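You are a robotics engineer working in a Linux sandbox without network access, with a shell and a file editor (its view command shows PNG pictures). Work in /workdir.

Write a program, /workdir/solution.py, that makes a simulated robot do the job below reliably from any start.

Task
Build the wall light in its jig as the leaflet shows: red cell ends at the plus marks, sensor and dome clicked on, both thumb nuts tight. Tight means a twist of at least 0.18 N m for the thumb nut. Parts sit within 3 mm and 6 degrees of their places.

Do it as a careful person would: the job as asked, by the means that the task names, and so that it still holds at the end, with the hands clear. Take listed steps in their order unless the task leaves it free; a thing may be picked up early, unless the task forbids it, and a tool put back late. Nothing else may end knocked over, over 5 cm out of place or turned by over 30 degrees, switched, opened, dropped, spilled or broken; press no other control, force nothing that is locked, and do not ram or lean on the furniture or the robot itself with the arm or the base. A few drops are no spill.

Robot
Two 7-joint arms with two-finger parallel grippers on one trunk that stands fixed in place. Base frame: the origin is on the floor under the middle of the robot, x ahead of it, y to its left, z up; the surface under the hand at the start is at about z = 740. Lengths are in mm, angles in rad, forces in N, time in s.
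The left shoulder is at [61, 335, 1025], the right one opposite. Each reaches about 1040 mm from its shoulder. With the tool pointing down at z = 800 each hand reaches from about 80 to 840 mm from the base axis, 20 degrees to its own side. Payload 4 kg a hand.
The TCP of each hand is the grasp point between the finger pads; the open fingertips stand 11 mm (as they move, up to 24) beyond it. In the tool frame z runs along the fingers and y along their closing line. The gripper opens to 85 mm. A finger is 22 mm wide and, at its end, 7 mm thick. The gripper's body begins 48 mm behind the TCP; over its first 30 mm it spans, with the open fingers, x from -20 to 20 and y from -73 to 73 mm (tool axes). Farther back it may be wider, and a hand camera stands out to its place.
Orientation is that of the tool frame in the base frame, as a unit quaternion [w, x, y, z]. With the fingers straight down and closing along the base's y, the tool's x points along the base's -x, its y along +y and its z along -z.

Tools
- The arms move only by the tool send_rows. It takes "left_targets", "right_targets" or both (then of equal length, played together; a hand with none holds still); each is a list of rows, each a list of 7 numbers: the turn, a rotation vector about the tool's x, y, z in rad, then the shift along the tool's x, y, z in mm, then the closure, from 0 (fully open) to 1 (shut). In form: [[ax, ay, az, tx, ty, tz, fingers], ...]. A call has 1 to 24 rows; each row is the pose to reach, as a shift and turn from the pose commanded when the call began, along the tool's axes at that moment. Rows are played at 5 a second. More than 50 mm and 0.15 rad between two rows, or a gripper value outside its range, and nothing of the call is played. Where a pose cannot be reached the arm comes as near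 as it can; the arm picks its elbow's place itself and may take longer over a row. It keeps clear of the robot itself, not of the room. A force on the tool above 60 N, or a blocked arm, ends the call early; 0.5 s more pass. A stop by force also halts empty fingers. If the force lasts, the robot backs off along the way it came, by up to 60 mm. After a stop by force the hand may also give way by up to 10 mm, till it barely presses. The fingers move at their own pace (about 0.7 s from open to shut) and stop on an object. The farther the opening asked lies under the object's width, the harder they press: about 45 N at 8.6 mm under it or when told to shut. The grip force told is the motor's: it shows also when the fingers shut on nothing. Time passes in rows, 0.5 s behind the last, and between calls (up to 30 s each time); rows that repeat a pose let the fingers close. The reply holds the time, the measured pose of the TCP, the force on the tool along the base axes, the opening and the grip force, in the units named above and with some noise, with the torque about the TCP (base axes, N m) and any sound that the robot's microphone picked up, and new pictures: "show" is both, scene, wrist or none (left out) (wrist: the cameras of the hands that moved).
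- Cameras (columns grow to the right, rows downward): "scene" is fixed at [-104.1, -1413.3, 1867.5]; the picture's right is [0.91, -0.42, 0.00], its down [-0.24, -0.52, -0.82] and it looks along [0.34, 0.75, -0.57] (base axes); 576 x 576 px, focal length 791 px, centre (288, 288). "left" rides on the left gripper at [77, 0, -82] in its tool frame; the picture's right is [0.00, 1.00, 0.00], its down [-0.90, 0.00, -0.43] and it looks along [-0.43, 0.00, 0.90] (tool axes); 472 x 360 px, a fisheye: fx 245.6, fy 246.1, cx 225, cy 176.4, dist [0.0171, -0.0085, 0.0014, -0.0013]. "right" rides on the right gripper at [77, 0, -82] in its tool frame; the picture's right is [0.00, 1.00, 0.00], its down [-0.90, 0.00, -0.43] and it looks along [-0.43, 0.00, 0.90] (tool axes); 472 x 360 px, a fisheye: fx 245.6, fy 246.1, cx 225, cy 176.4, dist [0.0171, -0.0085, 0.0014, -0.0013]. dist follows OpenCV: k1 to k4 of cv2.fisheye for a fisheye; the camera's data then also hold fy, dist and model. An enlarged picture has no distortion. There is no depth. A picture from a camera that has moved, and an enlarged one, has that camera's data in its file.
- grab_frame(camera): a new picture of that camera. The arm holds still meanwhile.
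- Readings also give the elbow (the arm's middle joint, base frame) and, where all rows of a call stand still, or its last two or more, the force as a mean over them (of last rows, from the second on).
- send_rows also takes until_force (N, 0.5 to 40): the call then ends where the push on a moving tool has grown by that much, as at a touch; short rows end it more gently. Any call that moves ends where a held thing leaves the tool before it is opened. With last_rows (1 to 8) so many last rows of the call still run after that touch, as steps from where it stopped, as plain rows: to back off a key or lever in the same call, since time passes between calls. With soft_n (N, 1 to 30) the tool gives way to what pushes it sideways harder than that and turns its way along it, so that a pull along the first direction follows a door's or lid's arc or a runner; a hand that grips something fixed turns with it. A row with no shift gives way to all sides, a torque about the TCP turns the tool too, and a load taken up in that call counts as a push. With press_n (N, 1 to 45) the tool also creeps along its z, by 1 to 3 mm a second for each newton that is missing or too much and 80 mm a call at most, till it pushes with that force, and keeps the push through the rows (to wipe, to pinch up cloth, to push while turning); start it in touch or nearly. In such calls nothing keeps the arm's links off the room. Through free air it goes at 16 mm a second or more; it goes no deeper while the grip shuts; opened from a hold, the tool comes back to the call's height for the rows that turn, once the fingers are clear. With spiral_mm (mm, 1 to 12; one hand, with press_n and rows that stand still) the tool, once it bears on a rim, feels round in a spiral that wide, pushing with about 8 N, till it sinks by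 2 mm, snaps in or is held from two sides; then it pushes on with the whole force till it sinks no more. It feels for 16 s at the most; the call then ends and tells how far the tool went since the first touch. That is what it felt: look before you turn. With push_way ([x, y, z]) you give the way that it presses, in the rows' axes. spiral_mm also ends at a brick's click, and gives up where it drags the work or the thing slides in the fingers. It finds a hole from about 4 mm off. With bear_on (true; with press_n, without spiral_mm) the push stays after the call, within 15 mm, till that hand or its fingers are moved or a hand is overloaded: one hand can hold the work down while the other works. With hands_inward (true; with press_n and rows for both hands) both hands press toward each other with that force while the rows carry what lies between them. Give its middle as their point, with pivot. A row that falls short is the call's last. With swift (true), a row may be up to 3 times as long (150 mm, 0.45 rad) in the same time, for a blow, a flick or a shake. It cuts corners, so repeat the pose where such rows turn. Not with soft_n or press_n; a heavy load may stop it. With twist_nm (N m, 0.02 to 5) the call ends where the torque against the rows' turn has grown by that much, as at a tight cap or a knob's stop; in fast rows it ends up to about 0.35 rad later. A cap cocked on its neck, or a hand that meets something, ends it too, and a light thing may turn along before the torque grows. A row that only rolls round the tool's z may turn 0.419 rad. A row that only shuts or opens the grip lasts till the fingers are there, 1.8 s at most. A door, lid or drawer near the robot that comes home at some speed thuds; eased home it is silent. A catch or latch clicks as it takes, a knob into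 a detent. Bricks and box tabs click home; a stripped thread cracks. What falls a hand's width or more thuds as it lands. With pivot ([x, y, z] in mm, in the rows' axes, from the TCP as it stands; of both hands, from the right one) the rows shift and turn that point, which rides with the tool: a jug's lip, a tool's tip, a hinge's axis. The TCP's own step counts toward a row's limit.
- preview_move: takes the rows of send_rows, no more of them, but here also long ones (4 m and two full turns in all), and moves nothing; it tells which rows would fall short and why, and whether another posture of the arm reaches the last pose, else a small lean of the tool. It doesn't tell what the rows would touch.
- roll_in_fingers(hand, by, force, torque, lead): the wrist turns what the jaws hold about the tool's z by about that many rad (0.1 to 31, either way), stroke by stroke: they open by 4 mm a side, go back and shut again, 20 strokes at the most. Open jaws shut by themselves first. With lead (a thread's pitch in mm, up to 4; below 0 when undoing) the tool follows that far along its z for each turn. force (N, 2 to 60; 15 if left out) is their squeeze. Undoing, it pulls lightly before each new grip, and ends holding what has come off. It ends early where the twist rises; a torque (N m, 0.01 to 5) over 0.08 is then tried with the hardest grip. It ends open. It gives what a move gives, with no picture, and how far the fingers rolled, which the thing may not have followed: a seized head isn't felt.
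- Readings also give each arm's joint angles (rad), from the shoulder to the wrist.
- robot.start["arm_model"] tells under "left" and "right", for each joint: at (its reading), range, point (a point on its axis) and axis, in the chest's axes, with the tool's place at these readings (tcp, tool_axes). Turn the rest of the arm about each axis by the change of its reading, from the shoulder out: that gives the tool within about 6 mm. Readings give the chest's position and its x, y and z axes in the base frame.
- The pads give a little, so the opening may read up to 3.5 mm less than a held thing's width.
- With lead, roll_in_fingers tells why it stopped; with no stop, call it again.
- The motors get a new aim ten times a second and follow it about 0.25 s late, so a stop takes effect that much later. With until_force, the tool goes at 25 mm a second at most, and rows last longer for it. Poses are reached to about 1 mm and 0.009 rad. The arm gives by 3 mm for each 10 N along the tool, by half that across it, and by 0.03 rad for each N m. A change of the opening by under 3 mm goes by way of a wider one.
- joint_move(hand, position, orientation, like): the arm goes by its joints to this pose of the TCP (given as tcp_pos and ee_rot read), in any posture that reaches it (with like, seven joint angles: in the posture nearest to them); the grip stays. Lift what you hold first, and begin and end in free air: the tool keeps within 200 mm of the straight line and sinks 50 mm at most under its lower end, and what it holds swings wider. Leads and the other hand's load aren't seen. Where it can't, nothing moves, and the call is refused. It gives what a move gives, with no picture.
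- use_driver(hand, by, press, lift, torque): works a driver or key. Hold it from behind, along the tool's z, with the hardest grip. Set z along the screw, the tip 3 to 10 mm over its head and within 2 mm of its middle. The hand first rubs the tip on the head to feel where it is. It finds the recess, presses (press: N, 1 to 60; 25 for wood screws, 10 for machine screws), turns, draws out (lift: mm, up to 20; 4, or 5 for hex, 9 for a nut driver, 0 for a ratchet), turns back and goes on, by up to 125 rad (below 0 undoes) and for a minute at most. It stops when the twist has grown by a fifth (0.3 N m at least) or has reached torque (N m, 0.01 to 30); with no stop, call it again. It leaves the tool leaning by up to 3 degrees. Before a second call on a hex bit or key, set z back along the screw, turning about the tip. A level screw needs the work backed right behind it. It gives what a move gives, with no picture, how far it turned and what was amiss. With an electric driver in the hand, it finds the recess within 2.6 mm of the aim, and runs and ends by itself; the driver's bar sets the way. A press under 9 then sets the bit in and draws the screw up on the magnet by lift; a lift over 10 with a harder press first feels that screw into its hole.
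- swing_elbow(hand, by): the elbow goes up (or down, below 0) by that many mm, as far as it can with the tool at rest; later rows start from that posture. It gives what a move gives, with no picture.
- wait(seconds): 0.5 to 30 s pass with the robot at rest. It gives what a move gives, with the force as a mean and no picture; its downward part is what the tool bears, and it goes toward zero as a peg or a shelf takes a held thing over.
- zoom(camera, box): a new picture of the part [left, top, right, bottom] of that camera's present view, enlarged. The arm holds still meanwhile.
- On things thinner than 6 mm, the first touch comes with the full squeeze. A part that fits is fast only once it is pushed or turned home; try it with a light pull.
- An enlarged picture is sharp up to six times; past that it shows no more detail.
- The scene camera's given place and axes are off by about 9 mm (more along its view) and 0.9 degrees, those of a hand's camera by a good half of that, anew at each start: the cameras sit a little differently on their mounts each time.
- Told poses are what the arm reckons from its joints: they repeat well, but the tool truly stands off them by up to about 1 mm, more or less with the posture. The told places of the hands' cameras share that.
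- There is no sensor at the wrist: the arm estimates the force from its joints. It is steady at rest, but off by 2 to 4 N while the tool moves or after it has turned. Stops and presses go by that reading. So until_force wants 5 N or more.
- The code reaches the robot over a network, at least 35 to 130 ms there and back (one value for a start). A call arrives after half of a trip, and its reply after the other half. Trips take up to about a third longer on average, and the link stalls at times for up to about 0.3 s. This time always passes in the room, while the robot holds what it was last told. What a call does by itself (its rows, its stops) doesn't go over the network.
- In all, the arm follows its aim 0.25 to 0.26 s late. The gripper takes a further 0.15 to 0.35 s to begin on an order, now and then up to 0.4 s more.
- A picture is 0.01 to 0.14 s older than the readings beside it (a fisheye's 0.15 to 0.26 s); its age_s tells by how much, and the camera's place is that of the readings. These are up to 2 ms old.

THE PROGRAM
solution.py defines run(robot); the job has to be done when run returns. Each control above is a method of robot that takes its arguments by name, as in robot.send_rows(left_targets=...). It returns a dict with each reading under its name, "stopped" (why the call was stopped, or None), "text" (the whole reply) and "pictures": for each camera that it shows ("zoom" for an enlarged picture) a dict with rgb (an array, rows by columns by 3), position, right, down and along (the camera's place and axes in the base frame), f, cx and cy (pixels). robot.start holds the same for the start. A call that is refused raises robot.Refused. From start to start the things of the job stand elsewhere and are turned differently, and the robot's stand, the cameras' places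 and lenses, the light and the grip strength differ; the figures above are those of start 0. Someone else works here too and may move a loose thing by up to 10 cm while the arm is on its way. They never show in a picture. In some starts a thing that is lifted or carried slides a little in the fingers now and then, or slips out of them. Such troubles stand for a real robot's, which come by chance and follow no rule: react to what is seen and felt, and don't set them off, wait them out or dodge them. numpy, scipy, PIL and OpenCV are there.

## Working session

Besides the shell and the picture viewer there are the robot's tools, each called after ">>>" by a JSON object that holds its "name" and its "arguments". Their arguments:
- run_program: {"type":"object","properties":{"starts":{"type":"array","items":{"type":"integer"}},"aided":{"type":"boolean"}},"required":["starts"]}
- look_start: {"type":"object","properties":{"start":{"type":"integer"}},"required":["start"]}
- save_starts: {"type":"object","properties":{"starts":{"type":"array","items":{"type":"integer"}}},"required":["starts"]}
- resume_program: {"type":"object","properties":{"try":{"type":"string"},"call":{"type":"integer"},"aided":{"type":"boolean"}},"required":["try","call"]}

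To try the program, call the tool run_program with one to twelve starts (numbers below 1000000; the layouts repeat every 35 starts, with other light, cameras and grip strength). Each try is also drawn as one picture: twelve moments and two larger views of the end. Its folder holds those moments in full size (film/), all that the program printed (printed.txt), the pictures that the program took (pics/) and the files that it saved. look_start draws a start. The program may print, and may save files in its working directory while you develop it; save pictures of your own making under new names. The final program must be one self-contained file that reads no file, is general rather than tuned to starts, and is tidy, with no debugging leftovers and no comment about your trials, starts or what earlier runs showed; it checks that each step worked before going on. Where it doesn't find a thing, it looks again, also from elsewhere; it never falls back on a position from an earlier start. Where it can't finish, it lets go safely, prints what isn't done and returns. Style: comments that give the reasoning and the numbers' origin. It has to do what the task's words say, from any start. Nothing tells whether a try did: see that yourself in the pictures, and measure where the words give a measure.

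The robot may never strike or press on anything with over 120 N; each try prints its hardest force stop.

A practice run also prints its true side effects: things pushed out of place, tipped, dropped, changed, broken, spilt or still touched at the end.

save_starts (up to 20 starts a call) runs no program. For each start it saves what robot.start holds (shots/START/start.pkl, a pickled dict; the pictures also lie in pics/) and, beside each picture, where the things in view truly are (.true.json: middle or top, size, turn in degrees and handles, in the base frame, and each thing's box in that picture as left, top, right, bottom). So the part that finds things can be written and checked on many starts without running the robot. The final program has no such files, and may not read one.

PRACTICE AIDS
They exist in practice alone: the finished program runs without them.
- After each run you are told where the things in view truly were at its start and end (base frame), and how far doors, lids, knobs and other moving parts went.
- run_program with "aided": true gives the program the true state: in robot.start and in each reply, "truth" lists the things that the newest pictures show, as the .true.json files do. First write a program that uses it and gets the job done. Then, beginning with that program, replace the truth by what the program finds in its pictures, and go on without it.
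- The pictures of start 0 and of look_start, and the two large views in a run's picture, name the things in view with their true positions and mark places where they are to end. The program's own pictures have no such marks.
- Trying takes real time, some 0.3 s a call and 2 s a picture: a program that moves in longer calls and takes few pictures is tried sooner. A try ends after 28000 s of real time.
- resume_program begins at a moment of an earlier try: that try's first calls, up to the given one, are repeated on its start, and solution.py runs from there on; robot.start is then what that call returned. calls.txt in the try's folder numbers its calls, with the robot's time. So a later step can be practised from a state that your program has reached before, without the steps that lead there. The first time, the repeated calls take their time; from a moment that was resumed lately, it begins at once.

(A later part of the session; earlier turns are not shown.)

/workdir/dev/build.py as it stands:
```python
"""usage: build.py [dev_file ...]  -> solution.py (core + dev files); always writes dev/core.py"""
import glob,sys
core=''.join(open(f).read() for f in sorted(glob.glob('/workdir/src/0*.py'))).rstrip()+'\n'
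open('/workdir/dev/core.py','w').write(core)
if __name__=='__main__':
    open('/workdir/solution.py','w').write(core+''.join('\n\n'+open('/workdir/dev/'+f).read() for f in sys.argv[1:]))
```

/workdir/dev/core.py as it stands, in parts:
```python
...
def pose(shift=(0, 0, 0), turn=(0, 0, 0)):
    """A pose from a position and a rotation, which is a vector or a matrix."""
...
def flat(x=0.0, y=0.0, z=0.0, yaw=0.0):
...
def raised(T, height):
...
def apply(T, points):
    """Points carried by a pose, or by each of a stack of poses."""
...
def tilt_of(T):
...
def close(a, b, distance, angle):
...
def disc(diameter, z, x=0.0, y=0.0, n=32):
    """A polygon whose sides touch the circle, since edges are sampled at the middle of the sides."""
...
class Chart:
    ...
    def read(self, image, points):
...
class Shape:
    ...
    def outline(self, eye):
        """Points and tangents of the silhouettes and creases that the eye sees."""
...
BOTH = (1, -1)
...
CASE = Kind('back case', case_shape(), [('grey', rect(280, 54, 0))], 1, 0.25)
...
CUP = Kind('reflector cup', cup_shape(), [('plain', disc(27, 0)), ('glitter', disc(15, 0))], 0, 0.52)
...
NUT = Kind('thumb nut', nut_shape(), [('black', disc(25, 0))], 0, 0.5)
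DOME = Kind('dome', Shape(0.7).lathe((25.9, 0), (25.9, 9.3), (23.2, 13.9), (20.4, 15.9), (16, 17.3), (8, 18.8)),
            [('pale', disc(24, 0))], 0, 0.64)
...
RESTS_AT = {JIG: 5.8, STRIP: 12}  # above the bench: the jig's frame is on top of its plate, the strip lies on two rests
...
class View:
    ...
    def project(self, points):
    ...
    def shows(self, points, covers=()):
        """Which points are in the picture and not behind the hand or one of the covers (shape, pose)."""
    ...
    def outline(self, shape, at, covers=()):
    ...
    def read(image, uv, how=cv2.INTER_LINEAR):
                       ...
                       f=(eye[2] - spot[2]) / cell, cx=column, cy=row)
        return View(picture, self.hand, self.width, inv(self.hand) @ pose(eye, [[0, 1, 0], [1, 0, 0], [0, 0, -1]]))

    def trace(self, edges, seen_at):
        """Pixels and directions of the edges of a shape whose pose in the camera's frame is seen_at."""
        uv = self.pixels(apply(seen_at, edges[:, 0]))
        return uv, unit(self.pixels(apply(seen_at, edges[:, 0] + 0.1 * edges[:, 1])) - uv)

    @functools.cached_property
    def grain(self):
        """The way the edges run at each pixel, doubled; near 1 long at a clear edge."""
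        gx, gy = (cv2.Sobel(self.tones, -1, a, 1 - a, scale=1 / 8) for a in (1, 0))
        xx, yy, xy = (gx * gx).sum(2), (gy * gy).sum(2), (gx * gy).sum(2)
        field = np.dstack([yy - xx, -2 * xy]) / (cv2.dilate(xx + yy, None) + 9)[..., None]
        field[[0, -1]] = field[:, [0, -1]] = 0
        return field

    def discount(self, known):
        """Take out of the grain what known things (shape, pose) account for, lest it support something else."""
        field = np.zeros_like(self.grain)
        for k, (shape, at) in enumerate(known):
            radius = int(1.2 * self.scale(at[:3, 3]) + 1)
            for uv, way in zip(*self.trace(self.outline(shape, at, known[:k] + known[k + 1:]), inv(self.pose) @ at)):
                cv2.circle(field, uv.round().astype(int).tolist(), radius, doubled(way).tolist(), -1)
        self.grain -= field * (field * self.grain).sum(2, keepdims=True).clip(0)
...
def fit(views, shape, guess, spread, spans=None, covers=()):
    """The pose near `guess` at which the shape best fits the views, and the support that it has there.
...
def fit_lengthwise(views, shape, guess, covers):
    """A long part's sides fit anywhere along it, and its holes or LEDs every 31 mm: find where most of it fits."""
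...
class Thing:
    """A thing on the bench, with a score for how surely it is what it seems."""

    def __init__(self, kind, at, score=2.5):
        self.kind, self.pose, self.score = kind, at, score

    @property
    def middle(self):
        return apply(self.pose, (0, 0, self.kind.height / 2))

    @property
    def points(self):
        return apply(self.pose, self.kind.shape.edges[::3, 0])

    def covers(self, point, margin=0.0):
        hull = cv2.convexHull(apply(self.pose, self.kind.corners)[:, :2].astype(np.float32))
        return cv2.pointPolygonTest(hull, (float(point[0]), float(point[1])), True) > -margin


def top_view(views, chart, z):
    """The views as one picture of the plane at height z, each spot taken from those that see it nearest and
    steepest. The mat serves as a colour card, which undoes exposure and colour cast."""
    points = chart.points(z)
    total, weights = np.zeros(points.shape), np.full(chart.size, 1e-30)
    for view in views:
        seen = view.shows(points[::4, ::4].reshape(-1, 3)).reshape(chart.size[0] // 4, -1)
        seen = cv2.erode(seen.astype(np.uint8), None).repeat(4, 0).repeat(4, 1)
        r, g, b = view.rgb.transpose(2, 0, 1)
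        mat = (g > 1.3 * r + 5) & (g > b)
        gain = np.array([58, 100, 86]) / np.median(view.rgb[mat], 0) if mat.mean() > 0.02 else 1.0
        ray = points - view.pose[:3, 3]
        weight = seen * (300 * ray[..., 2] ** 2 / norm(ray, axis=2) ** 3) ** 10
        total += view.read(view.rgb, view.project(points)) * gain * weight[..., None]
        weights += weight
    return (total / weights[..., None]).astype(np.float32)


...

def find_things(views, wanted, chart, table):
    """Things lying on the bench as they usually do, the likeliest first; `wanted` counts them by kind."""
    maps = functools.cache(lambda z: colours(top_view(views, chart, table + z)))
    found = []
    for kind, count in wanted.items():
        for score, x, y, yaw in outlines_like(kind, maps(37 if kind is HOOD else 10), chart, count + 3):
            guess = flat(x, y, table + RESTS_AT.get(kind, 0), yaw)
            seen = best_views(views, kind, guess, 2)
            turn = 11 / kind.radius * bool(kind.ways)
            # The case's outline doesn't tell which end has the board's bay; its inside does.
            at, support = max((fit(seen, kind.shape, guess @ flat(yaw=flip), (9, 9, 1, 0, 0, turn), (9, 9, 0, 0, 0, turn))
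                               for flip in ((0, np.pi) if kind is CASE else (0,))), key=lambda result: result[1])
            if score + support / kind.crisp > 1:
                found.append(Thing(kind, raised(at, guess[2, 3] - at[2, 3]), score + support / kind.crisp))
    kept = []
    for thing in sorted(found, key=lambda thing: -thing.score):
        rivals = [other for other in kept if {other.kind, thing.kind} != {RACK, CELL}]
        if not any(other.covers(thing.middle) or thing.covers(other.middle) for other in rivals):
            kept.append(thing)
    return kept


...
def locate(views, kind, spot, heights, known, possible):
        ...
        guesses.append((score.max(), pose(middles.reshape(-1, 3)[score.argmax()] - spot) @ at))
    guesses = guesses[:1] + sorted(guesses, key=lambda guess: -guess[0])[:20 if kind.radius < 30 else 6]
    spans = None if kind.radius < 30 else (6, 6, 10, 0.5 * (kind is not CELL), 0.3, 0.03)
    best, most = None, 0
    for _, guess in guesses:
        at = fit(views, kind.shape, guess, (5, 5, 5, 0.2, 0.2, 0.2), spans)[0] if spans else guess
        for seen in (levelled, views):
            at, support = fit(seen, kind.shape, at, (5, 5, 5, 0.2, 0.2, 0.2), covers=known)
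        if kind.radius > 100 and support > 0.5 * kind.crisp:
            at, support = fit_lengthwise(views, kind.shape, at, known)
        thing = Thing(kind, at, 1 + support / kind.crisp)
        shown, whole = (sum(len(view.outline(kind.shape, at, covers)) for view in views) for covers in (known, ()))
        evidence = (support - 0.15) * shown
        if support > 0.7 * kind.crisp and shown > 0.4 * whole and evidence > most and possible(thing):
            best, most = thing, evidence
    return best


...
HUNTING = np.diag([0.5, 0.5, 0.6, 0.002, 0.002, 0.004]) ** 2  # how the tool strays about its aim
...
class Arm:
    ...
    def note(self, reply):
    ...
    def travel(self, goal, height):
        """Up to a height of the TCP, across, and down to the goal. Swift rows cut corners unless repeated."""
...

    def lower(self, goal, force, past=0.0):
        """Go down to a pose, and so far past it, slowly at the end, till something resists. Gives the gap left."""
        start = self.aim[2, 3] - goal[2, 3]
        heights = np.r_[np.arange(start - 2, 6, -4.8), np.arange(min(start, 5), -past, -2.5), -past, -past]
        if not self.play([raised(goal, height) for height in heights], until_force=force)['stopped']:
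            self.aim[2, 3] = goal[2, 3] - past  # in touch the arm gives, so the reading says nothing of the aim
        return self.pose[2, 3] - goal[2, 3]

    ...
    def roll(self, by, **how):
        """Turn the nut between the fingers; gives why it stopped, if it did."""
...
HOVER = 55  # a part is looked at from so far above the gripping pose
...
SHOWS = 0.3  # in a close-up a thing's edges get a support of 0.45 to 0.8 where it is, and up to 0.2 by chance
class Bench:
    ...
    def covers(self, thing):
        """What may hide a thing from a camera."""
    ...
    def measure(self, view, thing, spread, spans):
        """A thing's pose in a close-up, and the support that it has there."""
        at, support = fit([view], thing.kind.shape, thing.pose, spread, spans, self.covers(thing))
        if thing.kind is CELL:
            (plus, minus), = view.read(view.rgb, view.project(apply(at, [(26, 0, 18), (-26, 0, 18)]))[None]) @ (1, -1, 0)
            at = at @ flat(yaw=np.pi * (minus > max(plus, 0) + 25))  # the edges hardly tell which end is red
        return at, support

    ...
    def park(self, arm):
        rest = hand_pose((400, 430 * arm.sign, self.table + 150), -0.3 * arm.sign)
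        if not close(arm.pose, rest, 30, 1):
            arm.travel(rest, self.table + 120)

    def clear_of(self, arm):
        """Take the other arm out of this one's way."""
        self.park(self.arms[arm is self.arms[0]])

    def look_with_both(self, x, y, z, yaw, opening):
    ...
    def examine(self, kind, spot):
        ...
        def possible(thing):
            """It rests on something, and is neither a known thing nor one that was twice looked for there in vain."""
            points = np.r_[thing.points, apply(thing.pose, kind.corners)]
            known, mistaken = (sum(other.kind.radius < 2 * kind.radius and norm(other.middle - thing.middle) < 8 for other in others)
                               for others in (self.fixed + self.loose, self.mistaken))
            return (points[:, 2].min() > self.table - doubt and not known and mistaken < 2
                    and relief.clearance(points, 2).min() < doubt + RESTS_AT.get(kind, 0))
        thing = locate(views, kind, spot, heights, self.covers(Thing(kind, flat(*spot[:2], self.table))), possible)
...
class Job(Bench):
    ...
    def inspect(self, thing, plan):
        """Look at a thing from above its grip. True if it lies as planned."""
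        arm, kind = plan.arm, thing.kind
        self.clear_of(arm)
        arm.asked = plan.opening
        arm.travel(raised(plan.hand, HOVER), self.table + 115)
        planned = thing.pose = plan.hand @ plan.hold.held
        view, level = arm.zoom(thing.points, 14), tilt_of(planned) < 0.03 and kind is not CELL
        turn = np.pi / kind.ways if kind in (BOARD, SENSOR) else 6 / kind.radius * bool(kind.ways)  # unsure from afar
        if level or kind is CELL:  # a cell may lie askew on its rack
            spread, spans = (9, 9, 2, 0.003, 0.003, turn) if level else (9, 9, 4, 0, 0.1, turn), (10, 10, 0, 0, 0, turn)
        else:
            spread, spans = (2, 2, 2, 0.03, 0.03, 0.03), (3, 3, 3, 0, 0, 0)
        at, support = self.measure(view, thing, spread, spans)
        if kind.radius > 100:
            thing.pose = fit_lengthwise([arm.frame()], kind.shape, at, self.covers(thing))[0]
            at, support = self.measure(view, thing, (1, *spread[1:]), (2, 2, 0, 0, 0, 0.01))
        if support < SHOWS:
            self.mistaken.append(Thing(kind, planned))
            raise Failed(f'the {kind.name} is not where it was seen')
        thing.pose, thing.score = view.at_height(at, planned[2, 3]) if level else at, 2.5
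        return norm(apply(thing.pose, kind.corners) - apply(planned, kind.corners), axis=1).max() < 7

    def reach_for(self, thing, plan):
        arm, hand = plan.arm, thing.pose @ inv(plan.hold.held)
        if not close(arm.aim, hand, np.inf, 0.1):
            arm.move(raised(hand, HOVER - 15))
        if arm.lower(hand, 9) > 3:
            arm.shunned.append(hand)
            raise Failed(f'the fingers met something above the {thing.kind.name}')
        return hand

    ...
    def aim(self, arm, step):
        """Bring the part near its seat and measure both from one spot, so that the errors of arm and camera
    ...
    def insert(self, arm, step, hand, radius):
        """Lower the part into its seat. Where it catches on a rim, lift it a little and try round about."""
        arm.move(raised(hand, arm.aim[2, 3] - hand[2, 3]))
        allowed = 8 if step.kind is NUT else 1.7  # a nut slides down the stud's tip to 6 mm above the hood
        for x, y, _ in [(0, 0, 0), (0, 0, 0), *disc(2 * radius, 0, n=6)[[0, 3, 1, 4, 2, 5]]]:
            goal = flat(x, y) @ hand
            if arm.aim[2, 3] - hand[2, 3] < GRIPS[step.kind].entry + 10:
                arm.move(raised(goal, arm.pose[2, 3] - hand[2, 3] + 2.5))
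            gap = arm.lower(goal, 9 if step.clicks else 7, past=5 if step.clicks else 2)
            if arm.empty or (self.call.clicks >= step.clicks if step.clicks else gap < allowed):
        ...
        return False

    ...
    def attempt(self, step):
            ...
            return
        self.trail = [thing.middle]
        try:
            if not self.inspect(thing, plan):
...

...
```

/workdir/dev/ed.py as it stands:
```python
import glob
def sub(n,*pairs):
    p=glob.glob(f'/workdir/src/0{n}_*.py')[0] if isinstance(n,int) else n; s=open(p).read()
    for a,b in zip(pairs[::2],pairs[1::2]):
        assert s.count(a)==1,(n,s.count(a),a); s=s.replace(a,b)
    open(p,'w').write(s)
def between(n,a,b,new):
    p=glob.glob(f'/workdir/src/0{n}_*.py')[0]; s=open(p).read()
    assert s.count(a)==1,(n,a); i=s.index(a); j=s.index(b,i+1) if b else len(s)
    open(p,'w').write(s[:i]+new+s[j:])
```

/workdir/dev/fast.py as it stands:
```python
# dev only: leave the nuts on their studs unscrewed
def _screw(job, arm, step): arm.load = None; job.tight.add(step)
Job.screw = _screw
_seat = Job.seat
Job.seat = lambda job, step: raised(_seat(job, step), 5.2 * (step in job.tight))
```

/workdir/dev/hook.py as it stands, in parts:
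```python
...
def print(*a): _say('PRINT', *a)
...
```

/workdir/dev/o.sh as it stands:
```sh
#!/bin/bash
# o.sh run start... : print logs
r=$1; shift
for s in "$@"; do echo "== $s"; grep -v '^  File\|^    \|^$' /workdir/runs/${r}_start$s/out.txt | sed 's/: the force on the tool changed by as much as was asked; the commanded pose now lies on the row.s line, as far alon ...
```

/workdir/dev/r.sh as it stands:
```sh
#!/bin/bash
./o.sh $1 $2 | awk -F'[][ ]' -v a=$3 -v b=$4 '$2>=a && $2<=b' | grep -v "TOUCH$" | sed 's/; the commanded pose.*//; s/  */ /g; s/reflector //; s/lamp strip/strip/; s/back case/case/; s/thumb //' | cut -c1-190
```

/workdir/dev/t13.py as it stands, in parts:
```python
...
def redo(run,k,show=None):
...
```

```bash
cd /workdir/dev; ./r.sh 024 0 76 101| grep -v "stops so far"; ./r.sh 024 26 78 99| grep -v "stops so far"; grep -h "INSERT lamp\|INSERT hood" ../runs/020*/out.txt | cut -d']' -f2 | tr '\n' ';'
```

```text
[76 136] lowered err=[ 0.1 -0.1 -0.3] [-3 0 -2] F=[-0.1 1.8 3.3]
[76 136] INSERT cell ok=True calls=2
[79 139] reg v31 err=[-0.6 -0.4 0.7] 2 m=0.52
[79 139] carrier d=[ 0. -0.01 0. ] [0 0 0] m=0.56
[79 139] fit#25 v31 cell m=0.64 d=[-0.17 -0.47 -0.08] [ 0 4 -2] z=749.7
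[79 139] SEAT cell shows=True sits=True off=[-0.18 -0.46 -0.08] [ 0 4 -2]
[79 139] STEP 5 strip
[79 139] PICK strip [714. 41. 755.] tilt=0 left cost=3.1 open=58 lean=[ -0. -11. 0.] yaw=-90
[81 143] fit#26 v32 strip m=0.69 d=[0.85 0.75 0.2 ] [0 0 4] z=752.2
[82 143] fit#27 v32 strip m=0.69 d=[-0.32 -0.26 0.14] [0 0 0] z=752.3
[83 146] lowered err=[ 0. -0.1 0. ] [-1 0 -4] F=[-0.2 0. 0.5]
[85 148] fit#28 v34 strip m=0.65 d=[ 0.4 -0.1 0.26] [0 1 1] z=752.3
[85 148] gripped w=40.0 dheld=[ 0.22 -0.08 -0.12] [0 2 4] F=[-0.1 0.4 -0.2]
[88 151] fit#29 v35 strip m=0.65 d=[ 0.14 -0.03 0.27] [0 1 0] z=827.9
[88 151] fit#30 v35 strip m=0.65 d=[ 0.17 -0.03 0.33] [-2 2 0] z=827.9
[88 151] hold d=[ 0.01 -0.03 0. ] [0 1 0]
[88 151] reg v36 err=[ 0.1 -1.1 0.4] 5 m=0.44
[88 151] carrier d=[0.05 0.01 0. ] [ 0 0 -1] m=0.42
[90 156] lowered err=[ 0.6 0. 11.4] [ 7 3 -1] F=[-0.5 -0.7 -0.5]
[92 158] lowered err=[0.2 0.2 6.5] [-9 -4 -4] F=[ 0.9 -0.6 -0.2]
[94 161] lowered err=[-0.2 0. 6.2] [-9 -4 -4] F=[-0.4 1.7 0.6]
[96 163] lowered err=[ 0.2 -0.4 4.1] [ 2 2 -1] F=[-0.8 0.3 0.5]
[98 165] lowered err=[ 0.2 -0.8 0.8] [-13 -2 -2] F=[ 2. -0.8 4.4]
[98 165] INSERT strip ok=True calls=10
[101 168] reg v37 err=[-0.2 -0.2 0.1] 3 m=0.62
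[101 168] carrier d=[0.22 0. 0. ] [ 0 0 -1] m=0.62
[101 168] fit#31 v37 strip m=0.69 d=[0.6 0.26 0.15] [-2 3 -2] z=770.9
[101 168] SEAT strip shows=True sits=True off=[0.37 0.26 0.15] [-2 3 -1]
[101 168] STEP 6 sensor
[101 168] PICK sensor [627. 101. 749.] tilt=0 left cost=1.3 open=38 lean=[-0. -0. 0.] yaw=-119
[79 143] reg v33 err=[-0.6 -0.6 0.6] 1 m=0.55
[79 143] carrier d=[ 0. -0.02 0. ] [0 0 0] m=0.54
[79 143] fit#27 v33 cell m=0.65 d=[-0.3 0.34 0.12] [ 0 -10 0] z=749.9
[79 143] SEAT cell shows=True sits=True off=[-0.3 0.36 0.12] [ 0 -10 0]
[79 143] STEP 5 strip
[79 143] PICK strip [764. 240. 755.] tilt=0 left cost=2.7 open=58 lean=[-0. -0. 0.] yaw=-90
[81 147] fit#28 v34 strip m=0.66 d=[-0.03 0.75 0.3 ] [0 1 0] z=752.3
[82 147] fit#29 v34 strip m=0.66 d=[-0.26 -0.23 0.15] [0 0 1] z=752.3
[83 151] lowered err=[-0.2 0.1 -0.1] [-2 0 1] F=[-1. -0.9 0.6]
[85 153] fit#30 v36 strip m=0.68 d=[0.17 0.14 0.42] [0 1 1] z=752.4
[85 153] gripped w=39.7 dheld=[-0.05 0.12 0.24] [-1 3 0] F=[-1. -0.9 0.4]
[88 156] fit#31 v37 strip m=0.65 d=[0.29 0.03 0.41] [0 1 0] z=828.5
[88 156] fit#32 v37 strip m=0.65 d=[0.32 0.04 0.45] [3 3 0] z=828.6
[88 156] hold d=[-0.03 0.01 -0. ] [0 1 0]
[88 156] reg v38 err=[-0.2 -1. 0.5] 5 m=0.44
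[88 156] carrier d=[0.11 0.08 0. ] [ 0 0 -1] m=0.43
[90 161] lowered err=[ 0. -0.3 21.5] [4 0 0] F=[-0.1 2. 2.2]
[92 163] lowered err=[ 0.7 -0.3 21.5] [4 0 0] F=[0.6 1.4 1.7]
[94 165] lowered err=[-0.2 0.2 21.5] [4 0 0] F=[-0.7 -1.1 2. ]
[96 168] lowered err=[0.2 0.2 0.1] [ 3 1 -1] F=[1. 1.3 1.8]
[96 168] INSERT strip ok=True calls=8
[99 171] reg v39 err=[-1.2 -0.4 0.2] 2 m=0.48
[99 171] carrier d=[-0.05 -0.21 0. ] [0 0 0] m=0.60
[99 171] fit#33 v39 strip m=0.66 d=[0.47 0.05 0.17] [-3 2 1] z=771.0
[99 171] SEAT strip shows=True sits=True off=[0.52 0.26 0.17] [-3 2 1]
[99 171] STEP 6 sensor
[99 171] PICK sensor [700. 639. 749.] tilt=0 left cost=2.2 open=38 lean=[-0. -6. 0.] yaw=34
 INSERT lamp strip ok=True calls=2; INSERT hood ok=True calls=2; INSERT lamp strip ok=False calls=16; INSERT lamp strip ok=True calls=2; INSERT hood ok=True calls=2; INSERT lamp strip ok=True calls=2; INSERT hood ok=True calls=2; INSERT lamp strip ok=True calls=10; INSERT hood ok=True calls=4; INSERT hood ok=True calls=2; INSERT lamp strip ok=True calls=8; INSERT hood ok=False calls=16;
```

```bash
cd /workdir/dev; python - <<'E'
from ed import *
sub(5,'''    def lower(self, goal, force, past=0.0):''','''    @property
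    def tangled(self):
        """Shoulder and wrist can be bent either way for the same pose; bent backward, their other joints run out."""
        return min(self.joints[[1, 5]]) < 0 or max(abs(self.joints[[0, 2, 4]])) > 2.9

    def untangle(self):
        self.note(self.call('joint_move', hand=self.side, position=self.aim[:3, 3].tolist(),
                            orientation=np.roll(Rotation.from_matrix(self.aim[:3, :3]).as_quat(), 1).tolist(),
                            like=[-0.8, 0.4, -0.6, 2, 0.3, 0.8, 0.3]))
        self.aim, self.doubt = self.pose, 9 * HUNTING

    def lower(self, goal, force, past=0.0):''')
sub(7,'''        if not close(arm.pose, rest, 30, 1):
            arm.travel(rest, self.table + 120)
''','''        if not close(arm.pose, rest, 30, 1):
            arm.travel(rest, self.table + 120)
        if arm.tangled:
            with contextlib.suppress(Failed):
                arm.untangle()
''','''        """Take the other arm out of this one's way."""
        self.park(self.arms[arm is self.arms[0]])
''','''        """Get an arm ready to move, with the other one out of its way."""
        for other in self.arms:
            if other is not arm or arm.tangled:
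                self.park(other)
''','''        at, support = fit([view], thing.kind.shape, thing.pose, spread, spans, self.covers(thing))
''','''        at, support = fit([view], thing.kind.shape, thing.pose, spread, spans, self.covers(thing))
''',
'''            """It rests on something, and is neither a known thing nor one that was twice looked for there in vain."""''',
'''            """It rests on something, and is neither a known thing nor one that was twice looked for there in vain.
            A long part may lie across the strip's rests, or across something that has been moved."""''',
'''doubt + RESTS_AT.get(kind, 0))''','''doubt + 14 * (kind.radius > 100))''')
sub(4,'''def find_things(''','''def right_shade(views, kind, at):
    """Nut, cup and dome have much the same outline. In units of the mat's brightness a nut is dark all over (up to
    0.8), the dome is light all over (from 1.6), and a cup's mirror is both (under 1.1 and over 1.25)."""
    top = apply(at, np.concatenate([disc(d, kind.height - 2, n=2 * d) for d in (8, 11, 14, 16)]))
    for view in views if kind in (NUT, CUP, DOME) else ():
        if view.mat is not None and view.shows(top).all():
            dark, light = np.percentile(view.read(view.rgb, view.project(top)[None]).sum(2) / view.mat.sum(), (10, 90))
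            seen = NUT if light < 1.03 else DOME if dark > 1.35 else CUP
            if seen is not kind and (tilt_of(at) < 0.35 or (kind, seen) not in ((CUP, NUT), (DOME, CUP))):  # sides are darker
                return False
    return True


def find_things(''','''            if score + support / kind.crisp > 1:''','''            if score + support / kind.crisp > 1 and right_shade(seen[:1], kind, at):''',
'''        r, g, b = view.rgb.transpose(2, 0, 1)
        mat = (g > 1.3 * r + 5) & (g > b)
        gain = np.array([58, 100, 86]) / np.median(view.rgb[mat], 0) if mat.mean() > 0.02 else 1.0
''','''        gain = 1.0 if view.mat is None else (58, 100, 86) / view.mat
''','''        if kind.radius > 100 and support > 0.5 * kind.crisp:
            at, support = fit_lengthwise(views, kind.shape, at, known)
''','''        if kind.radius > 100 and support > 0.5 * kind.crisp:
            at = fit_lengthwise(views, kind.shape, at, known)[0]
            at, support = fit(views, kind.shape, at, (5, 5, 5, 0.2, 0.2, 0.2), (3, 3, 10, 0.1, 0.05, 0.02), known)
''','''        evidence = (support - 0.15) * shown
        if support > 0.7 * kind.crisp and shown > 0.4 * whole and evidence > most and possible(thing):''',
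'''        evidence = (support - 0.1) * shown
        enough = 0.6 * kind.crisp if kind.radius > 100 else max(0.7 * kind.crisp, 0.34)  # a few edges may fit by chance
        if support > enough and shown > 0.4 * whole and evidence > most and possible(thing) and right_shade(views, kind, at):''')
sub(3,'''    @functools.cached_property
    def grain(self):''','''    @functools.cached_property
    def mat(self):
        """The colour of the bench's green mat in this picture, if it shows."""
        r, g, b = self.rgb.transpose(2, 0, 1)
        green = (g > 1.3 * r + 5) & (g > b)
        return np.median(self.rgb[green], 0) if green.mean() > 0.02 else None

    @functools.cached_property
    def grain(self):''')
sub(8,'''        arm, kind = plan.arm, thing.kind
        self.clear_of(arm)
        arm.asked = plan.opening
        arm.travel(raised(plan.hand, HOVER), self.table + 115)
''','''        arm, kind = plan.arm, thing.kind
''','''        if support < SHOWS:
            self.mistaken''','''        if support < SHOWS or not right_shade([view], kind, at):
            self.mistaken''','''        self.trail = [thing.middle]
        try:''','''        self.clear_of(plan.arm)
        plan.arm.asked, self.trail = plan.opening, [thing.middle]
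        plan.arm.travel(raised(plan.hand, HOVER), self.table + 115)
        try:''','''        if arm.lower(hand, 9) > 3:
''','''        if all(arm.lower(hand, 9) > 3 for _ in range(2)):  # far out, the force reading alone may stop it once
''','''        for x, y, _ in [(0, 0, 0), (0, 0, 0), *disc(2 * radius, 0, n=6)[[0, 3, 1, 4, 2, 5]]]:
            goal = flat(x, y) @ hand
''','''        goals = [hand, hand] + [pose(shift) @ hand for shift in disc(2 * radius, 0, n=6)[[0, 3, 1, 4, 2, 5]]]
        goals += [hand @ flat(yaw=side * radius / step.kind.radius) for side in BOTH if step.kind.ways]
        for goal in goals:
''')
E
python t22.py 024 023 020 | sed 's/BAD thumb nut/n/g; s/BAD dome/d/g'; python - <<'E'
import sys; sys.path.insert(0,'/workdir/dev')
from t13 import *
for k in (0,1): redo('023_start9',k)
for k in (0,12): redo('024_start34',k)
for k in (1,4,6): redo('024_start18',k)
E
python build.py hook.py fast.py
```

```text
024_start34 19 17 ['n[ 522. -372.]1.87', 'n[698. 415.]1.70']
024_start26 19 16 ['n[ 573. -334.]1.98', 'n[756. 539.]1.73', 'd[ 546. -234.]1.85']
024_start18 19 16 ['n[648. 356.]1.94', 'n[ 603. -444.]1.92', 'd[ 657. -413.]1.81']
024_start0 19 16 ['driver board1.41', 'n[ 626. -426.]1.99', 'n[592. 247.]1.94', 'd[ 622. -361.]1.94']
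023_start9 19 16 ['n[ 631. -272.]1.95', 'n[706. 445.]1.90', 'd[ 825. -211.]1.82']
023_start6 19 16 ['n[ 621. -430.]1.92', 'n[721. 377.]1.86', 'd[ 680. -357.]1.91']
023_start23 19 16 ['n[ 515. -146.]2.03', 'n[623. 518.]1.92', 'd[ 811. -258.]2.04']
023_start1 19 16 ['n[542. 542.]1.82', 'n[ 746. -199.]1.69', 'd[ 593. -339.]1.92']
020_start21 19 16 ['n[ 561. -227.]1.97', 'n[722. 449.]1.91', 'd[699. -99.]1.86']
023_start9 0 back case [704.  42. 748.] [644.9  97.2 781.4] tilt=2 m=0.68 [] 20s
023_start9 1 back case [632. 136. 748.] None [([645.0, 97.0, 781.0], 3)] 20s
024_start34 0 reflector cup [484.  36. 748.] [483.8  35.5 748. ] tilt=0 m=1.05 [([483.0, 37.0, 748.0], 0)] 2s
024_start34 12 reflector cup [768.  29. 748.] None [] 2s
024_start18 1 driver board [624.  35. 758.] None [] 16s
024_start18 4 driver board [425.  -0. 748.] [429.8  -0.4 749. ] tilt=0 m=1.62 [([429.0, -1.0, 749.0], 0)] 15s
024_start18 6 driver board [ 633. -135.  746.] None [] 15s
```

```bash
cd /workdir/dev; cat > t25.py <<'E'
from t13 import *
f0=core.fit
def fl(views,shape,g,spread,spans=None,covers=()):
    r=f0(views,shape,g,spread,spans,covers)
    if spread[0]==5 and norm(Thing(CASE,r[0]).middle[:2]-(645,97))<9: print('  fit',spans,Thing(CASE,g).middle.round(),'->',Thing(CASE,r[0]).middle.round(),np.degrees(Rotation.from_matrix(r[0][:3,:3]).as_euler('ZYX')).round(),round(r[1],2))
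    return r
core.fit=fl
redo('023_start9',1)
E
python t25.py
```

```text
  fit (6, 6, 10, 0.5, 0.3, 0.03) [641. 106. 771.] -> [640. 102. 760.] [-61.   4.  -3.] 0.11
  fit None [640. 102. 760.] -> [640. 101. 762.] [-61.   3.   1.] 0.09
  fit None [640. 101. 762.] -> [640. 101. 764.] [-61.   2.   1.] 0.11
  fit (6, 6, 10, 0.5, 0.3, 0.03) [652.  84. 765.] -> [647.  92. 769.] [-60.  -4.  -4.] 0.12
  fit None [647.  92. 769.] -> [643.  98. 771.] [-59.  -7.   0.] 0.15
  fit None [643.  98. 771.] -> [645.  98. 773.] [-60.  -6.  -1.] 0.18
  fit (3, 3, 10, 0.1, 0.05, 0.02) [645.  98. 773.] -> [645.  98. 774.] [-61.  -5.  -0.] 0.2
023_start9 1 back case [632. 136. 748.] None [([645.0, 97.0, 781.0], 3)] 20s
```

```bash
cd /workdir/dev; python - <<'E'
from ed import *
sub(4,'(3, 3, 10, 0.1, 0.05, 0.02)','(3, 3, 10, 0.1, 0.16, 0.02)')
E
python t25.py | tail -2; python build.py hook.py fast.py
```

```text
  fit (3, 3, 10, 0.1, 0.16, 0.02) [645.  98. 773.] -> [645.  98. 774.] [-61.  -5.  -0.] 0.2
023_start9 1 back case [632. 136. 748.] None [([645.0, 97.0, 781.0], 3)] 20s
```

>>> {"name": "run_program", "arguments": {"starts": [18,9,23,6,1,2,4,5], "aided": true}}

```text
start 18: the program ran to its end; ended at 516 s after 290 calls; force stops 0; side effects: none; picture: runs/025_start18/film.png
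truly, at the start (base frame, mm): back case middle [861.0, 332.0, 771.0], turned 75.0 degrees; light hood middle [739.0, -208.0, 761.0], turned -94.0 degrees; lamp strip middle [815.0, 40.0, 755.0], turned -90.0 degrees; lithium cell middle [459.0, 275.0, 749.0], turned -132.0 degrees; lithium cell middle [739.0, 94.0, 749.0], turned 40.0 degrees; lithium cell middle [514.0, 68.0, 749.0], turned -64.0 degrees; driver board middle [569.0, 321.0, 749.0], turned 47.0 degrees; reflector cup middle [507.0, -36.0, 748.0], turned -117.0 degrees; reflector cup middle [555.0, -336.0, 748.0], turned 111.0 degrees; reflector cup middle [601.0, -553.0, 748.0], turned -12.0 degrees; reflector cup middle [745.0, -388.0, 748.0], turned 103.0 degrees; reflector cup middle [511.0, -86.0, 748.0], turned 170.0 degrees; reflector cup middle [879.0, -391.0, 748.0], turned -123.0 degrees; triple lens middle [635.0, -303.0, 745.0], turned 138.0 degrees; triple lens middle [456.0, -151.0, 745.0], turned -3.0 degrees; sensor block middle [728.0, 268.0, 749.0], turned -31.0 degrees
truly, at the end (base frame, mm): back case middle [633.0, -60.0, 777.0], turned -90.0 degrees; light hood middle [633.0, -60.0, 779.0], turned -90.0 degrees; lamp strip middle [633.0, -60.0, 774.0], turned -90.0 degrees; lithium cell middle [632.0, -46.0, 759.0], turned -90.0 degrees; lithium cell middle [632.0, -116.0, 759.0], turned -90.0 degrees; reflector cup middle [633.0, -25.0, 781.0], turned 111.0 degrees; reflector cup middle [633.0, -93.0, 781.0], turned 119.0 degrees; triple lens middle [633.0, 6.0, 786.0], turned 90.0 degrees; triple lens middle [632.0, -124.0, 786.0], turned -90.0 degrees; sensor block middle [633.0, -60.0, 782.0], turned -90.0 degrees; sensor dome middle [633.0, -60.0, 805.0], turned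 84.0 degrees; thumb nut middle [632.0, 67.0, 808.0], turned -76.0 degrees; thumb nut middle [633.0, -187.0, 808.0], turned 56.0 degrees; lower shell middle [613.0, -741.0, 751.0], turned -90.0 degrees; plug block middle [693.0, -670.0, 750.0], turned -90.0 degrees

start 9: the program ran to its end; ended at 1143 s after 632 calls; force stops 0; side effects: nt plug was pushed out of place; torch leaflet was pushed out of place; picture: runs/025_start9/film.png
truly, at the start (base frame, mm): back case middle [811.0, 327.0, 771.0], turned 0.0 degrees; light hood middle [380.0, 82.0, 761.0], turned -99.0 degrees; lamp strip middle [717.0, 127.0, 755.0], turned -90.0 degrees; lithium cell middle [299.0, 345.0, 749.0], turned -166.0 degrees; lithium cell middle [448.0, 316.0, 752.0], turned 165.0 degrees; lithium cell middle [500.0, 231.0, 751.0], turned 145.0 degrees; driver board middle [775.0, 431.0, 749.0], turned -78.0 degrees; reflector cup middle [806.0, -274.0, 748.0], turned -56.0 degrees; reflector cup middle [533.0, -169.0, 748.0], turned -68.0 degrees; reflector cup middle [346.0, -151.0, 748.0], turned 150.0 degrees; reflector cup middle [440.0, -177.0, 748.0], turned 5.0 degrees; reflector cup middle [647.0, 66.0, 748.0], turned 14.0 degrees; reflector cup middle [695.0, -314.0, 748.0], turned 94.0 degrees; triple lens middle [645.0, -168.0, 745.0], turned 25.0 degrees; triple lens middle [506.0, -315.0, 745.0], turned -157.0 degrees; sensor block middle [577.0, 338.0, 749.0], turned 152.0 degrees
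truly, at the end (base frame, mm): back case middle [533.0, 40.0, 777.0], turned -90.0 degrees; light hood middle [533.0, 39.0, 779.0], turned -90.0 degrees; triple lens middle [533.0, -26.0, 786.0], turned -90.0 degrees; triple lens middle [534.0, 104.0, 786.0], turned -90.0 degrees; sensor block middle [533.0, 39.0, 782.0], turned -180.0 degrees; thumb nut middle [704.0, 445.0, 747.0], turned -38.0 degrees; thumb nut middle [604.0, -412.0, 753.0], turned -109.0 degrees; lower shell middle [509.0, -641.0, 751.0], turned -85.0 degrees; plug block middle [549.0, -624.0, 750.0], turned -118.0 degrees; torch battery middle [585.0, -660.0, 752.0], turned -83.0 degrees

start 23: the program ran to its end; ended at 459 s after 277 calls; force stops 0; side effects: none; picture: runs/025_start23/film.png
truly, at the start (base frame, mm): back case middle [642.0, 282.0, 771.0], turned -92.0 degrees; light hood middle [631.0, -20.0, 761.0], turned -91.0 degrees; lamp strip middle [715.0, 240.0, 755.0], turned -90.0 degrees; lithium cell middle [502.0, 504.0, 752.0], turned -75.0 degrees; lithium cell middle [458.0, 384.0, 752.0], turned -164.0 degrees; lithium cell middle [330.0, 199.0, 749.0], turned 165.0 degrees; driver board middle [573.0, 329.0, 749.0], turned -155.0 degrees; reflector cup middle [426.0, 141.0, 748.0], turned -103.0 degrees; reflector cup middle [665.0, -213.0, 748.0], turned -112.0 degrees; reflector cup middle [566.0, -175.0, 748.0], turned -162.0 degrees; reflector cup middle [475.0, -70.0, 748.0], turned -179.0 degrees; reflector cup middle [462.0, -217.0, 748.0], turned -91.0 degrees; reflector cup middle [316.0, -117.0, 748.0], turned 57.0 degrees; triple lens middle [412.0, -17.0, 745.0], turned -103.0 degrees; triple lens middle [818.0, -161.0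, 745.0], turned 93.0 degrees; sensor block middle [362.0, 449.0, 749.0], turned -66.0 degrees
truly, at the end (base frame, mm): back case middle [533.0, 140.0, 777.0], turned -90.0 degrees; light hood middle [534.0, 140.0, 779.0], turned -90.0 degrees; lamp strip middle [533.0, 140.0, 774.0], turned -90.0 degrees; reflector cup middle [533.0, 44.0, 781.0], turned -148.0 degrees; reflector cup middle [534.0, 237.0, 781.0], turned -38.0 degrees; reflector cup middle [534.0, 175.0, 781.0], turned 106.0 degrees; reflector cup middle [534.0, 206.0, 781.0], turned 56.0 degrees; triple lens middle [533.0, 75.0, 786.0], turned -90.0 degrees; triple lens middle [534.0, 206.0, 786.0], turned 90.0 degrees; sensor block middle [533.0, 140.0, 782.0], turned -91.0 degrees; sensor dome middle [534.0, 140.0, 805.0], turned 170.0 degrees; thumb nut middle [533.0, 13.0, 808.0], turned 130.0 degrees; thumb nut middle [533.0, 267.0, 808.0], turned 19.0 degrees; lower shell middle [513.0, -541.0, 751.0], turned -90.0 degrees; plug block middle [593.0, -470.0, 750.0], turned -90.0 degrees; torch battery middle [598.0, -540.0, 752.0], turned -90.0 degrees

start 6: the program ran to its end; ended at 536 s after 312 calls; force stops 0; side effects: none; picture: runs/025_start6/film.png
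truly, at the start (base frame, mm): back case middle [632.0, 238.0, 771.0], turned -90.0 degrees; light hood middle [609.0, -127.0, 761.0], turned 88.0 degrees; lamp strip middle [715.0, 140.0, 755.0], turned -90.0 degrees; lithium cell middle [386.0, 278.0, 749.0], turned 106.0 degrees; lithium cell middle [508.0, 314.0, 753.0], turned 0.0 degrees; lithium cell middle [510.0, 214.0, 749.0], turned 0.0 degrees; driver board middle [449.0, 451.0, 749.0], turned 110.0 degrees; reflector cup middle [587.0, -374.0, 748.0], turned -5.0 degrees; reflector cup middle [687.0, -48.0, 748.0], turned 142.0 degrees; reflector cup middle [692.0, -238.0, 748.0], turned -169.0 degrees; reflector cup middle [412.0, -57.0, 748.0], turned 66.0 degrees; reflector cup middle [541.0, -318.0, 748.0], turned -131.0 degrees; reflector cup middle [817.0, -311.0, 748.0], turned 43.0 degrees; triple lens middle [424.0, 79.0, 745.0], turned 83.0 degrees; triple lens middle [689.0, -151.0, 745.0], turned 99.0 degrees; sensor block middle [447.0, 181.0, 749.0], turned 100.0 degrees
truly, at the end (base frame, mm): back case middle [534.0, 40.0, 777.0], turned -90.0 degrees; light hood middle [534.0, 40.0, 779.0], turned 90.0 degrees; lamp strip middle [534.0, 40.0, 774.0], turned -90.0 degrees; lithium cell middle [533.0, 53.0, 759.0], turned -90.0 degrees; lithium cell middle [534.0, -16.0, 759.0], turned -90.0 degrees; lithium cell middle [534.0, 122.0, 759.0], turned -90.0 degrees; driver board middle [534.0, -65.0, 759.0], turned 90.0 degrees; reflector cup middle [534.0, 6.0, 781.0], turned 142.0 degrees; triple lens middle [533.0, 104.0, 786.0], turned 90.0 degrees; triple lens middle [535.0, -25.0, 786.0], turned 90.0 degrees; sensor block middle [534.0, 40.0, 782.0], turned 91.0 degrees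; thumb nut middle [534.0, -87.0, 808.0], turned 88.0 degrees; plug block middle [593.0, -570.0, 750.0], turned -90.0 degrees; lower shell middle [513.0, -641.0, 751.0], turned -90.0 degrees; torch battery middle [598.0, -640.0, 752.0], turned -90.0 degrees

start 1: the program ran to its end; ended at 608 s after 377 calls; force stops 0; side effects: none; picture: runs/025_start1/film.png
truly, at the start (base frame, mm): back case middle [629.0, 338.0, 771.0], turned -87.0 degrees; light hood middle [637.0, -39.0, 761.0], turned -95.0 degrees; lamp strip middle [715.0, 240.0, 755.0], turned -90.0 degrees; lithium cell middle [385.0, 444.0, 749.0], turned 107.0 degrees; lithium cell middle [316.0, 258.0, 749.0], turned 172.0 degrees; lithium cell middle [345.0, 336.0, 749.0], turned 9.0 degrees; driver board middle [439.0, 260.0, 749.0], turned 152.0 degrees; reflector cup middle [568.0, -259.0, 748.0], turned -174.0 degrees; reflector cup middle [457.0, 44.0, 748.0], turned -90.0 degrees; reflector cup middle [555.0, -106.0, 748.0], turned 55.0 degrees; reflector cup middle [777.0, -156.0, 748.0], turned -5.0 degrees; reflector cup middle [391.0, -318.0, 748.0], turned 175.0 degrees; reflector cup middle [325.0, -84.0, 748.0], turned -124.0 degrees; triple lens middle [862.0, -145.0, 745.0], turned 156.0 degrees; triple lens middle [486.0, -108.0, 745.0], turned -91.0 degrees; sensor block middle [771.0, 440.0, 749.0], turned -108.0 degrees
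truly, at the end (base frame, mm): back case middle [533.0, 139.0, 777.0], turned -90.0 degrees; light hood middle [534.0, 139.0, 779.0], turned -90.0 degrees; lamp strip middle [534.0, 140.0, 774.0], turned -90.0 degrees; reflector cup middle [534.0, 43.0, 781.0], turned -46.0 degrees; triple lens middle [533.0, 204.0, 786.0], turned -90.0 degrees; triple lens middle [534.0, 74.0, 786.0], turned -90.0 degrees; sensor dome middle [534.0, 139.0, 805.0], turned 117.0 degrees; thumb nut middle [533.0, 12.0, 808.0], turned 138.0 degrees; thumb nut middle [533.0, 266.0, 808.0], turned 110.0 degrees; lower shell middle [513.0, -541.0, 751.0], turned -90.0 degrees; plug block middle [593.0, -470.0, 750.0], turned -90.0 degrees; torch battery middle [598.0, -540.0, 752.0], turned -90.0 degrees; lamp board middle [653.0, -720.0, 758.0], turned -90.0 degrees

start 2: the program ran to its end; ended at 908 s after 506 calls; force stops 0; side effects: nt plug tipped; nt plug was pushed out of place; picture: runs/025_start2/film.png
truly, at the start (base frame, mm): back case middle [633.0, 255.0, 771.0], turned -90.0 degrees; light hood middle [617.0, -85.0, 761.0], turned -102.0 degrees; lamp strip middle [715.0, 190.0, 755.0], turned -90.0 degrees; lithium cell middle [461.0, 507.0, 749.0], turned 149.0 degrees; lithium cell middle [508.0, 364.0, 753.0], turned 0.0 degrees; lithium cell middle [554.0, 288.0, 749.0], turned -168.0 degrees; driver board middle [710.0, 444.0, 749.0], turned 32.0 degrees; reflector cup middle [511.0, -366.0, 748.0], turned -137.0 degrees; reflector cup middle [820.0, -248.0, 748.0], turned 15.0 degrees; reflector cup middle [436.0, -269.0, 748.0], turned -107.0 degrees; reflector cup middle [501.0, -314.0, 748.0], turned 105.0 degrees; reflector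 cup middle [732.0, -220.0, 748.0], turned 120.0 degrees; reflector cup middle [678.0, -382.0, 748.0], turned -138.0 degrees; triple lens middle [731.0, -54.0, 745.0], turned 103.0 degrees; triple lens middle [365.0, -99.0, 745.0], turned -63.0 degrees; sensor block middle [663.0, 427.0, 749.0], turned 75.0 degrees
truly, at the end (base frame, mm): back case middle [533.0, 91.0, 777.0], turned -90.0 degrees; light hood middle [533.0, 91.0, 779.0], turned -90.0 degrees; triple lens middle [532.0, 155.0, 786.0], turned 90.0 degrees; triple lens middle [532.0, 25.0, 786.0], turned -90.0 degrees; sensor dome middle [533.0, 91.0, 805.0], turned -131.0 degrees; thumb nut middle [420.0, 1.0, 769.0], turned 141.0 degrees; thumb nut middle [532.0, 218.0, 808.0], turned -143.0 degrees; lower shell middle [513.0, -591.0, 751.0], turned -90.0 degrees; torch battery middle [598.0, -590.0, 752.0], turned -90.0 degrees; lamp board middle [653.0, -770.0, 758.0], turned -90.0 degrees; plug block middle [418.0, 6.0, 751.0], turned -151.0 degrees

start 4: the program ran to its end; ended at 788 s after 436 calls; force stops 0; side effects: none; picture: runs/025_start4/film.png
truly, at the start (base frame, mm): back case middle [690.0, 186.0, 771.0], turned -86.0 degrees; light hood middle [694.0, -146.0, 761.0], turned -88.0 degrees; lamp strip middle [765.0, 90.0, 755.0], turned -90.0 degrees; lithium cell middle [440.0, 298.0, 749.0], turned 176.0 degrees; lithium cell middle [558.0, 264.0, 753.0], turned 0.0 degrees; lithium cell middle [366.0, 147.0, 749.0], turned 54.0 degrees; driver board middle [770.0, 304.0, 749.0], turned 51.0 degrees; reflector cup middle [480.0, -2.0, 748.0], turned 171.0 degrees; reflector cup middle [655.0, -342.0, 748.0], turned 43.0 degrees; reflector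 cup middle [651.0, -479.0, 748.0], turned -178.0 degrees; reflector cup middle [507.0, -91.0, 748.0], turned 94.0 degrees; reflector cup middle [803.0, -328.0, 748.0], turned -79.0 degrees; reflector cup middle [502.0, -232.0, 748.0], turned 158.0 degrees; triple lens middle [764.0, -181.0, 745.0], turned -86.0 degrees; triple lens middle [725.0, -366.0, 745.0], turned -66.0 degrees; sensor block middle [469.0, 410.0, 749.0], turned 155.0 degrees
truly, at the end (base frame, mm): back case middle [584.0, -9.0, 777.0], turned -90.0 degrees; light hood middle [584.0, -10.0, 779.0], turned -90.0 degrees; triple lens middle [585.0, -75.0, 786.0], turned -90.0 degrees; triple lens middle [584.0, 56.0, 786.0], turned -90.0 degrees; sensor block middle [584.0, -10.0, 782.0], turned 180.0 degrees; sensor dome middle [470.0, 24.0, 749.0], turned -77.0 degrees; thumb nut middle [591.0, 372.0, 747.0], turned 41.0 degrees; thumb nut middle [454.0, -406.0, 747.0], turned -119.0 degrees; lower shell middle [563.0, -691.0, 751.0], turned -90.0 degrees; plug block middle [643.0, -620.0, 750.0], turned -90.0 degrees; torch battery middle [648.0, -690.0, 752.0], turned -90.0 degrees

start 5: the program ran to its end; ended at 414 s after 255 calls; force stops 0; side effects: none; picture: runs/025_start5/film.png
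truly, at the start (base frame, mm): back case middle [637.0, 256.0, 771.0], turned -89.0 degrees; light hood middle [633.0, -125.0, 761.0], turned -90.0 degrees; lamp strip middle [712.0, 155.0, 755.0], turned -92.0 degrees; lithium cell middle [409.0, 459.0, 749.0], turned 1.0 degrees; lithium cell middle [542.0, 364.0, 753.0], turned 2.0 degrees; lithium cell middle [508.0, 266.0, 753.0], turned 0.0 degrees; driver board middle [579.0, 244.0, 749.0], turned 6.0 degrees; reflector cup middle [349.0, -30.0, 748.0], turned 61.0 degrees; reflector cup middle [301.0, -159.0, 748.0], turned 54.0 degrees; reflector cup middle [405.0, -128.0, 748.0], turned 166.0 degrees; reflector cup middle [434.0, 89.0, 748.0], turned -115.0 degrees; reflector cup middle [589.0, -367.0, 748.0], turned 68.0 degrees; reflector cup middle [546.0, -169.0, 748.0], turned 15.0 degrees; triple lens middle [519.0, -235.0, 745.0], turned -18.0 degrees; triple lens middle [710.0, -151.0, 745.0], turned -104.0 degrees; sensor block middle [440.0, 195.0, 749.0], turned -104.0 degrees
truly, at the end (base frame, mm): back case middle [533.0, 40.0, 777.0], turned -90.0 degrees; light hood middle [534.0, 39.0, 779.0], turned -90.0 degrees; lamp strip middle [534.0, 39.0, 774.0], turned -90.0 degrees; lithium cell middle [534.0, 53.0, 759.0], turned -90.0 degrees; lithium cell middle [534.0, 122.0, 759.0], turned -90.0 degrees; lithium cell middle [533.0, -16.0, 759.0], turned -90.0 degrees; reflector cup middle [534.0, 135.0, 781.0], turned -118.0 degrees; triple lens middle [534.0, -25.0, 786.0], turned -90.0 degrees; triple lens middle [533.0, 103.0, 786.0], turned -90.0 degrees; sensor block middle [534.0, 39.0, 782.0], turned -90.0 degrees; sensor dome middle [534.0, 39.0, 805.0], turned -56.0 degrees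; thumb nut middle [533.0, 167.0, 808.0], turned -24.0 degrees; thumb nut middle [534.0, -87.0, 808.0], turned -26.0 degrees; plug block middle [593.0, -570.0, 750.0], turned -90.0 degrees; lower shell middle [513.0, -641.0, 751.0], turned -90.0 degrees; torch battery middle [598.0, -640.0, 752.0], turned -90.0 degrees
```

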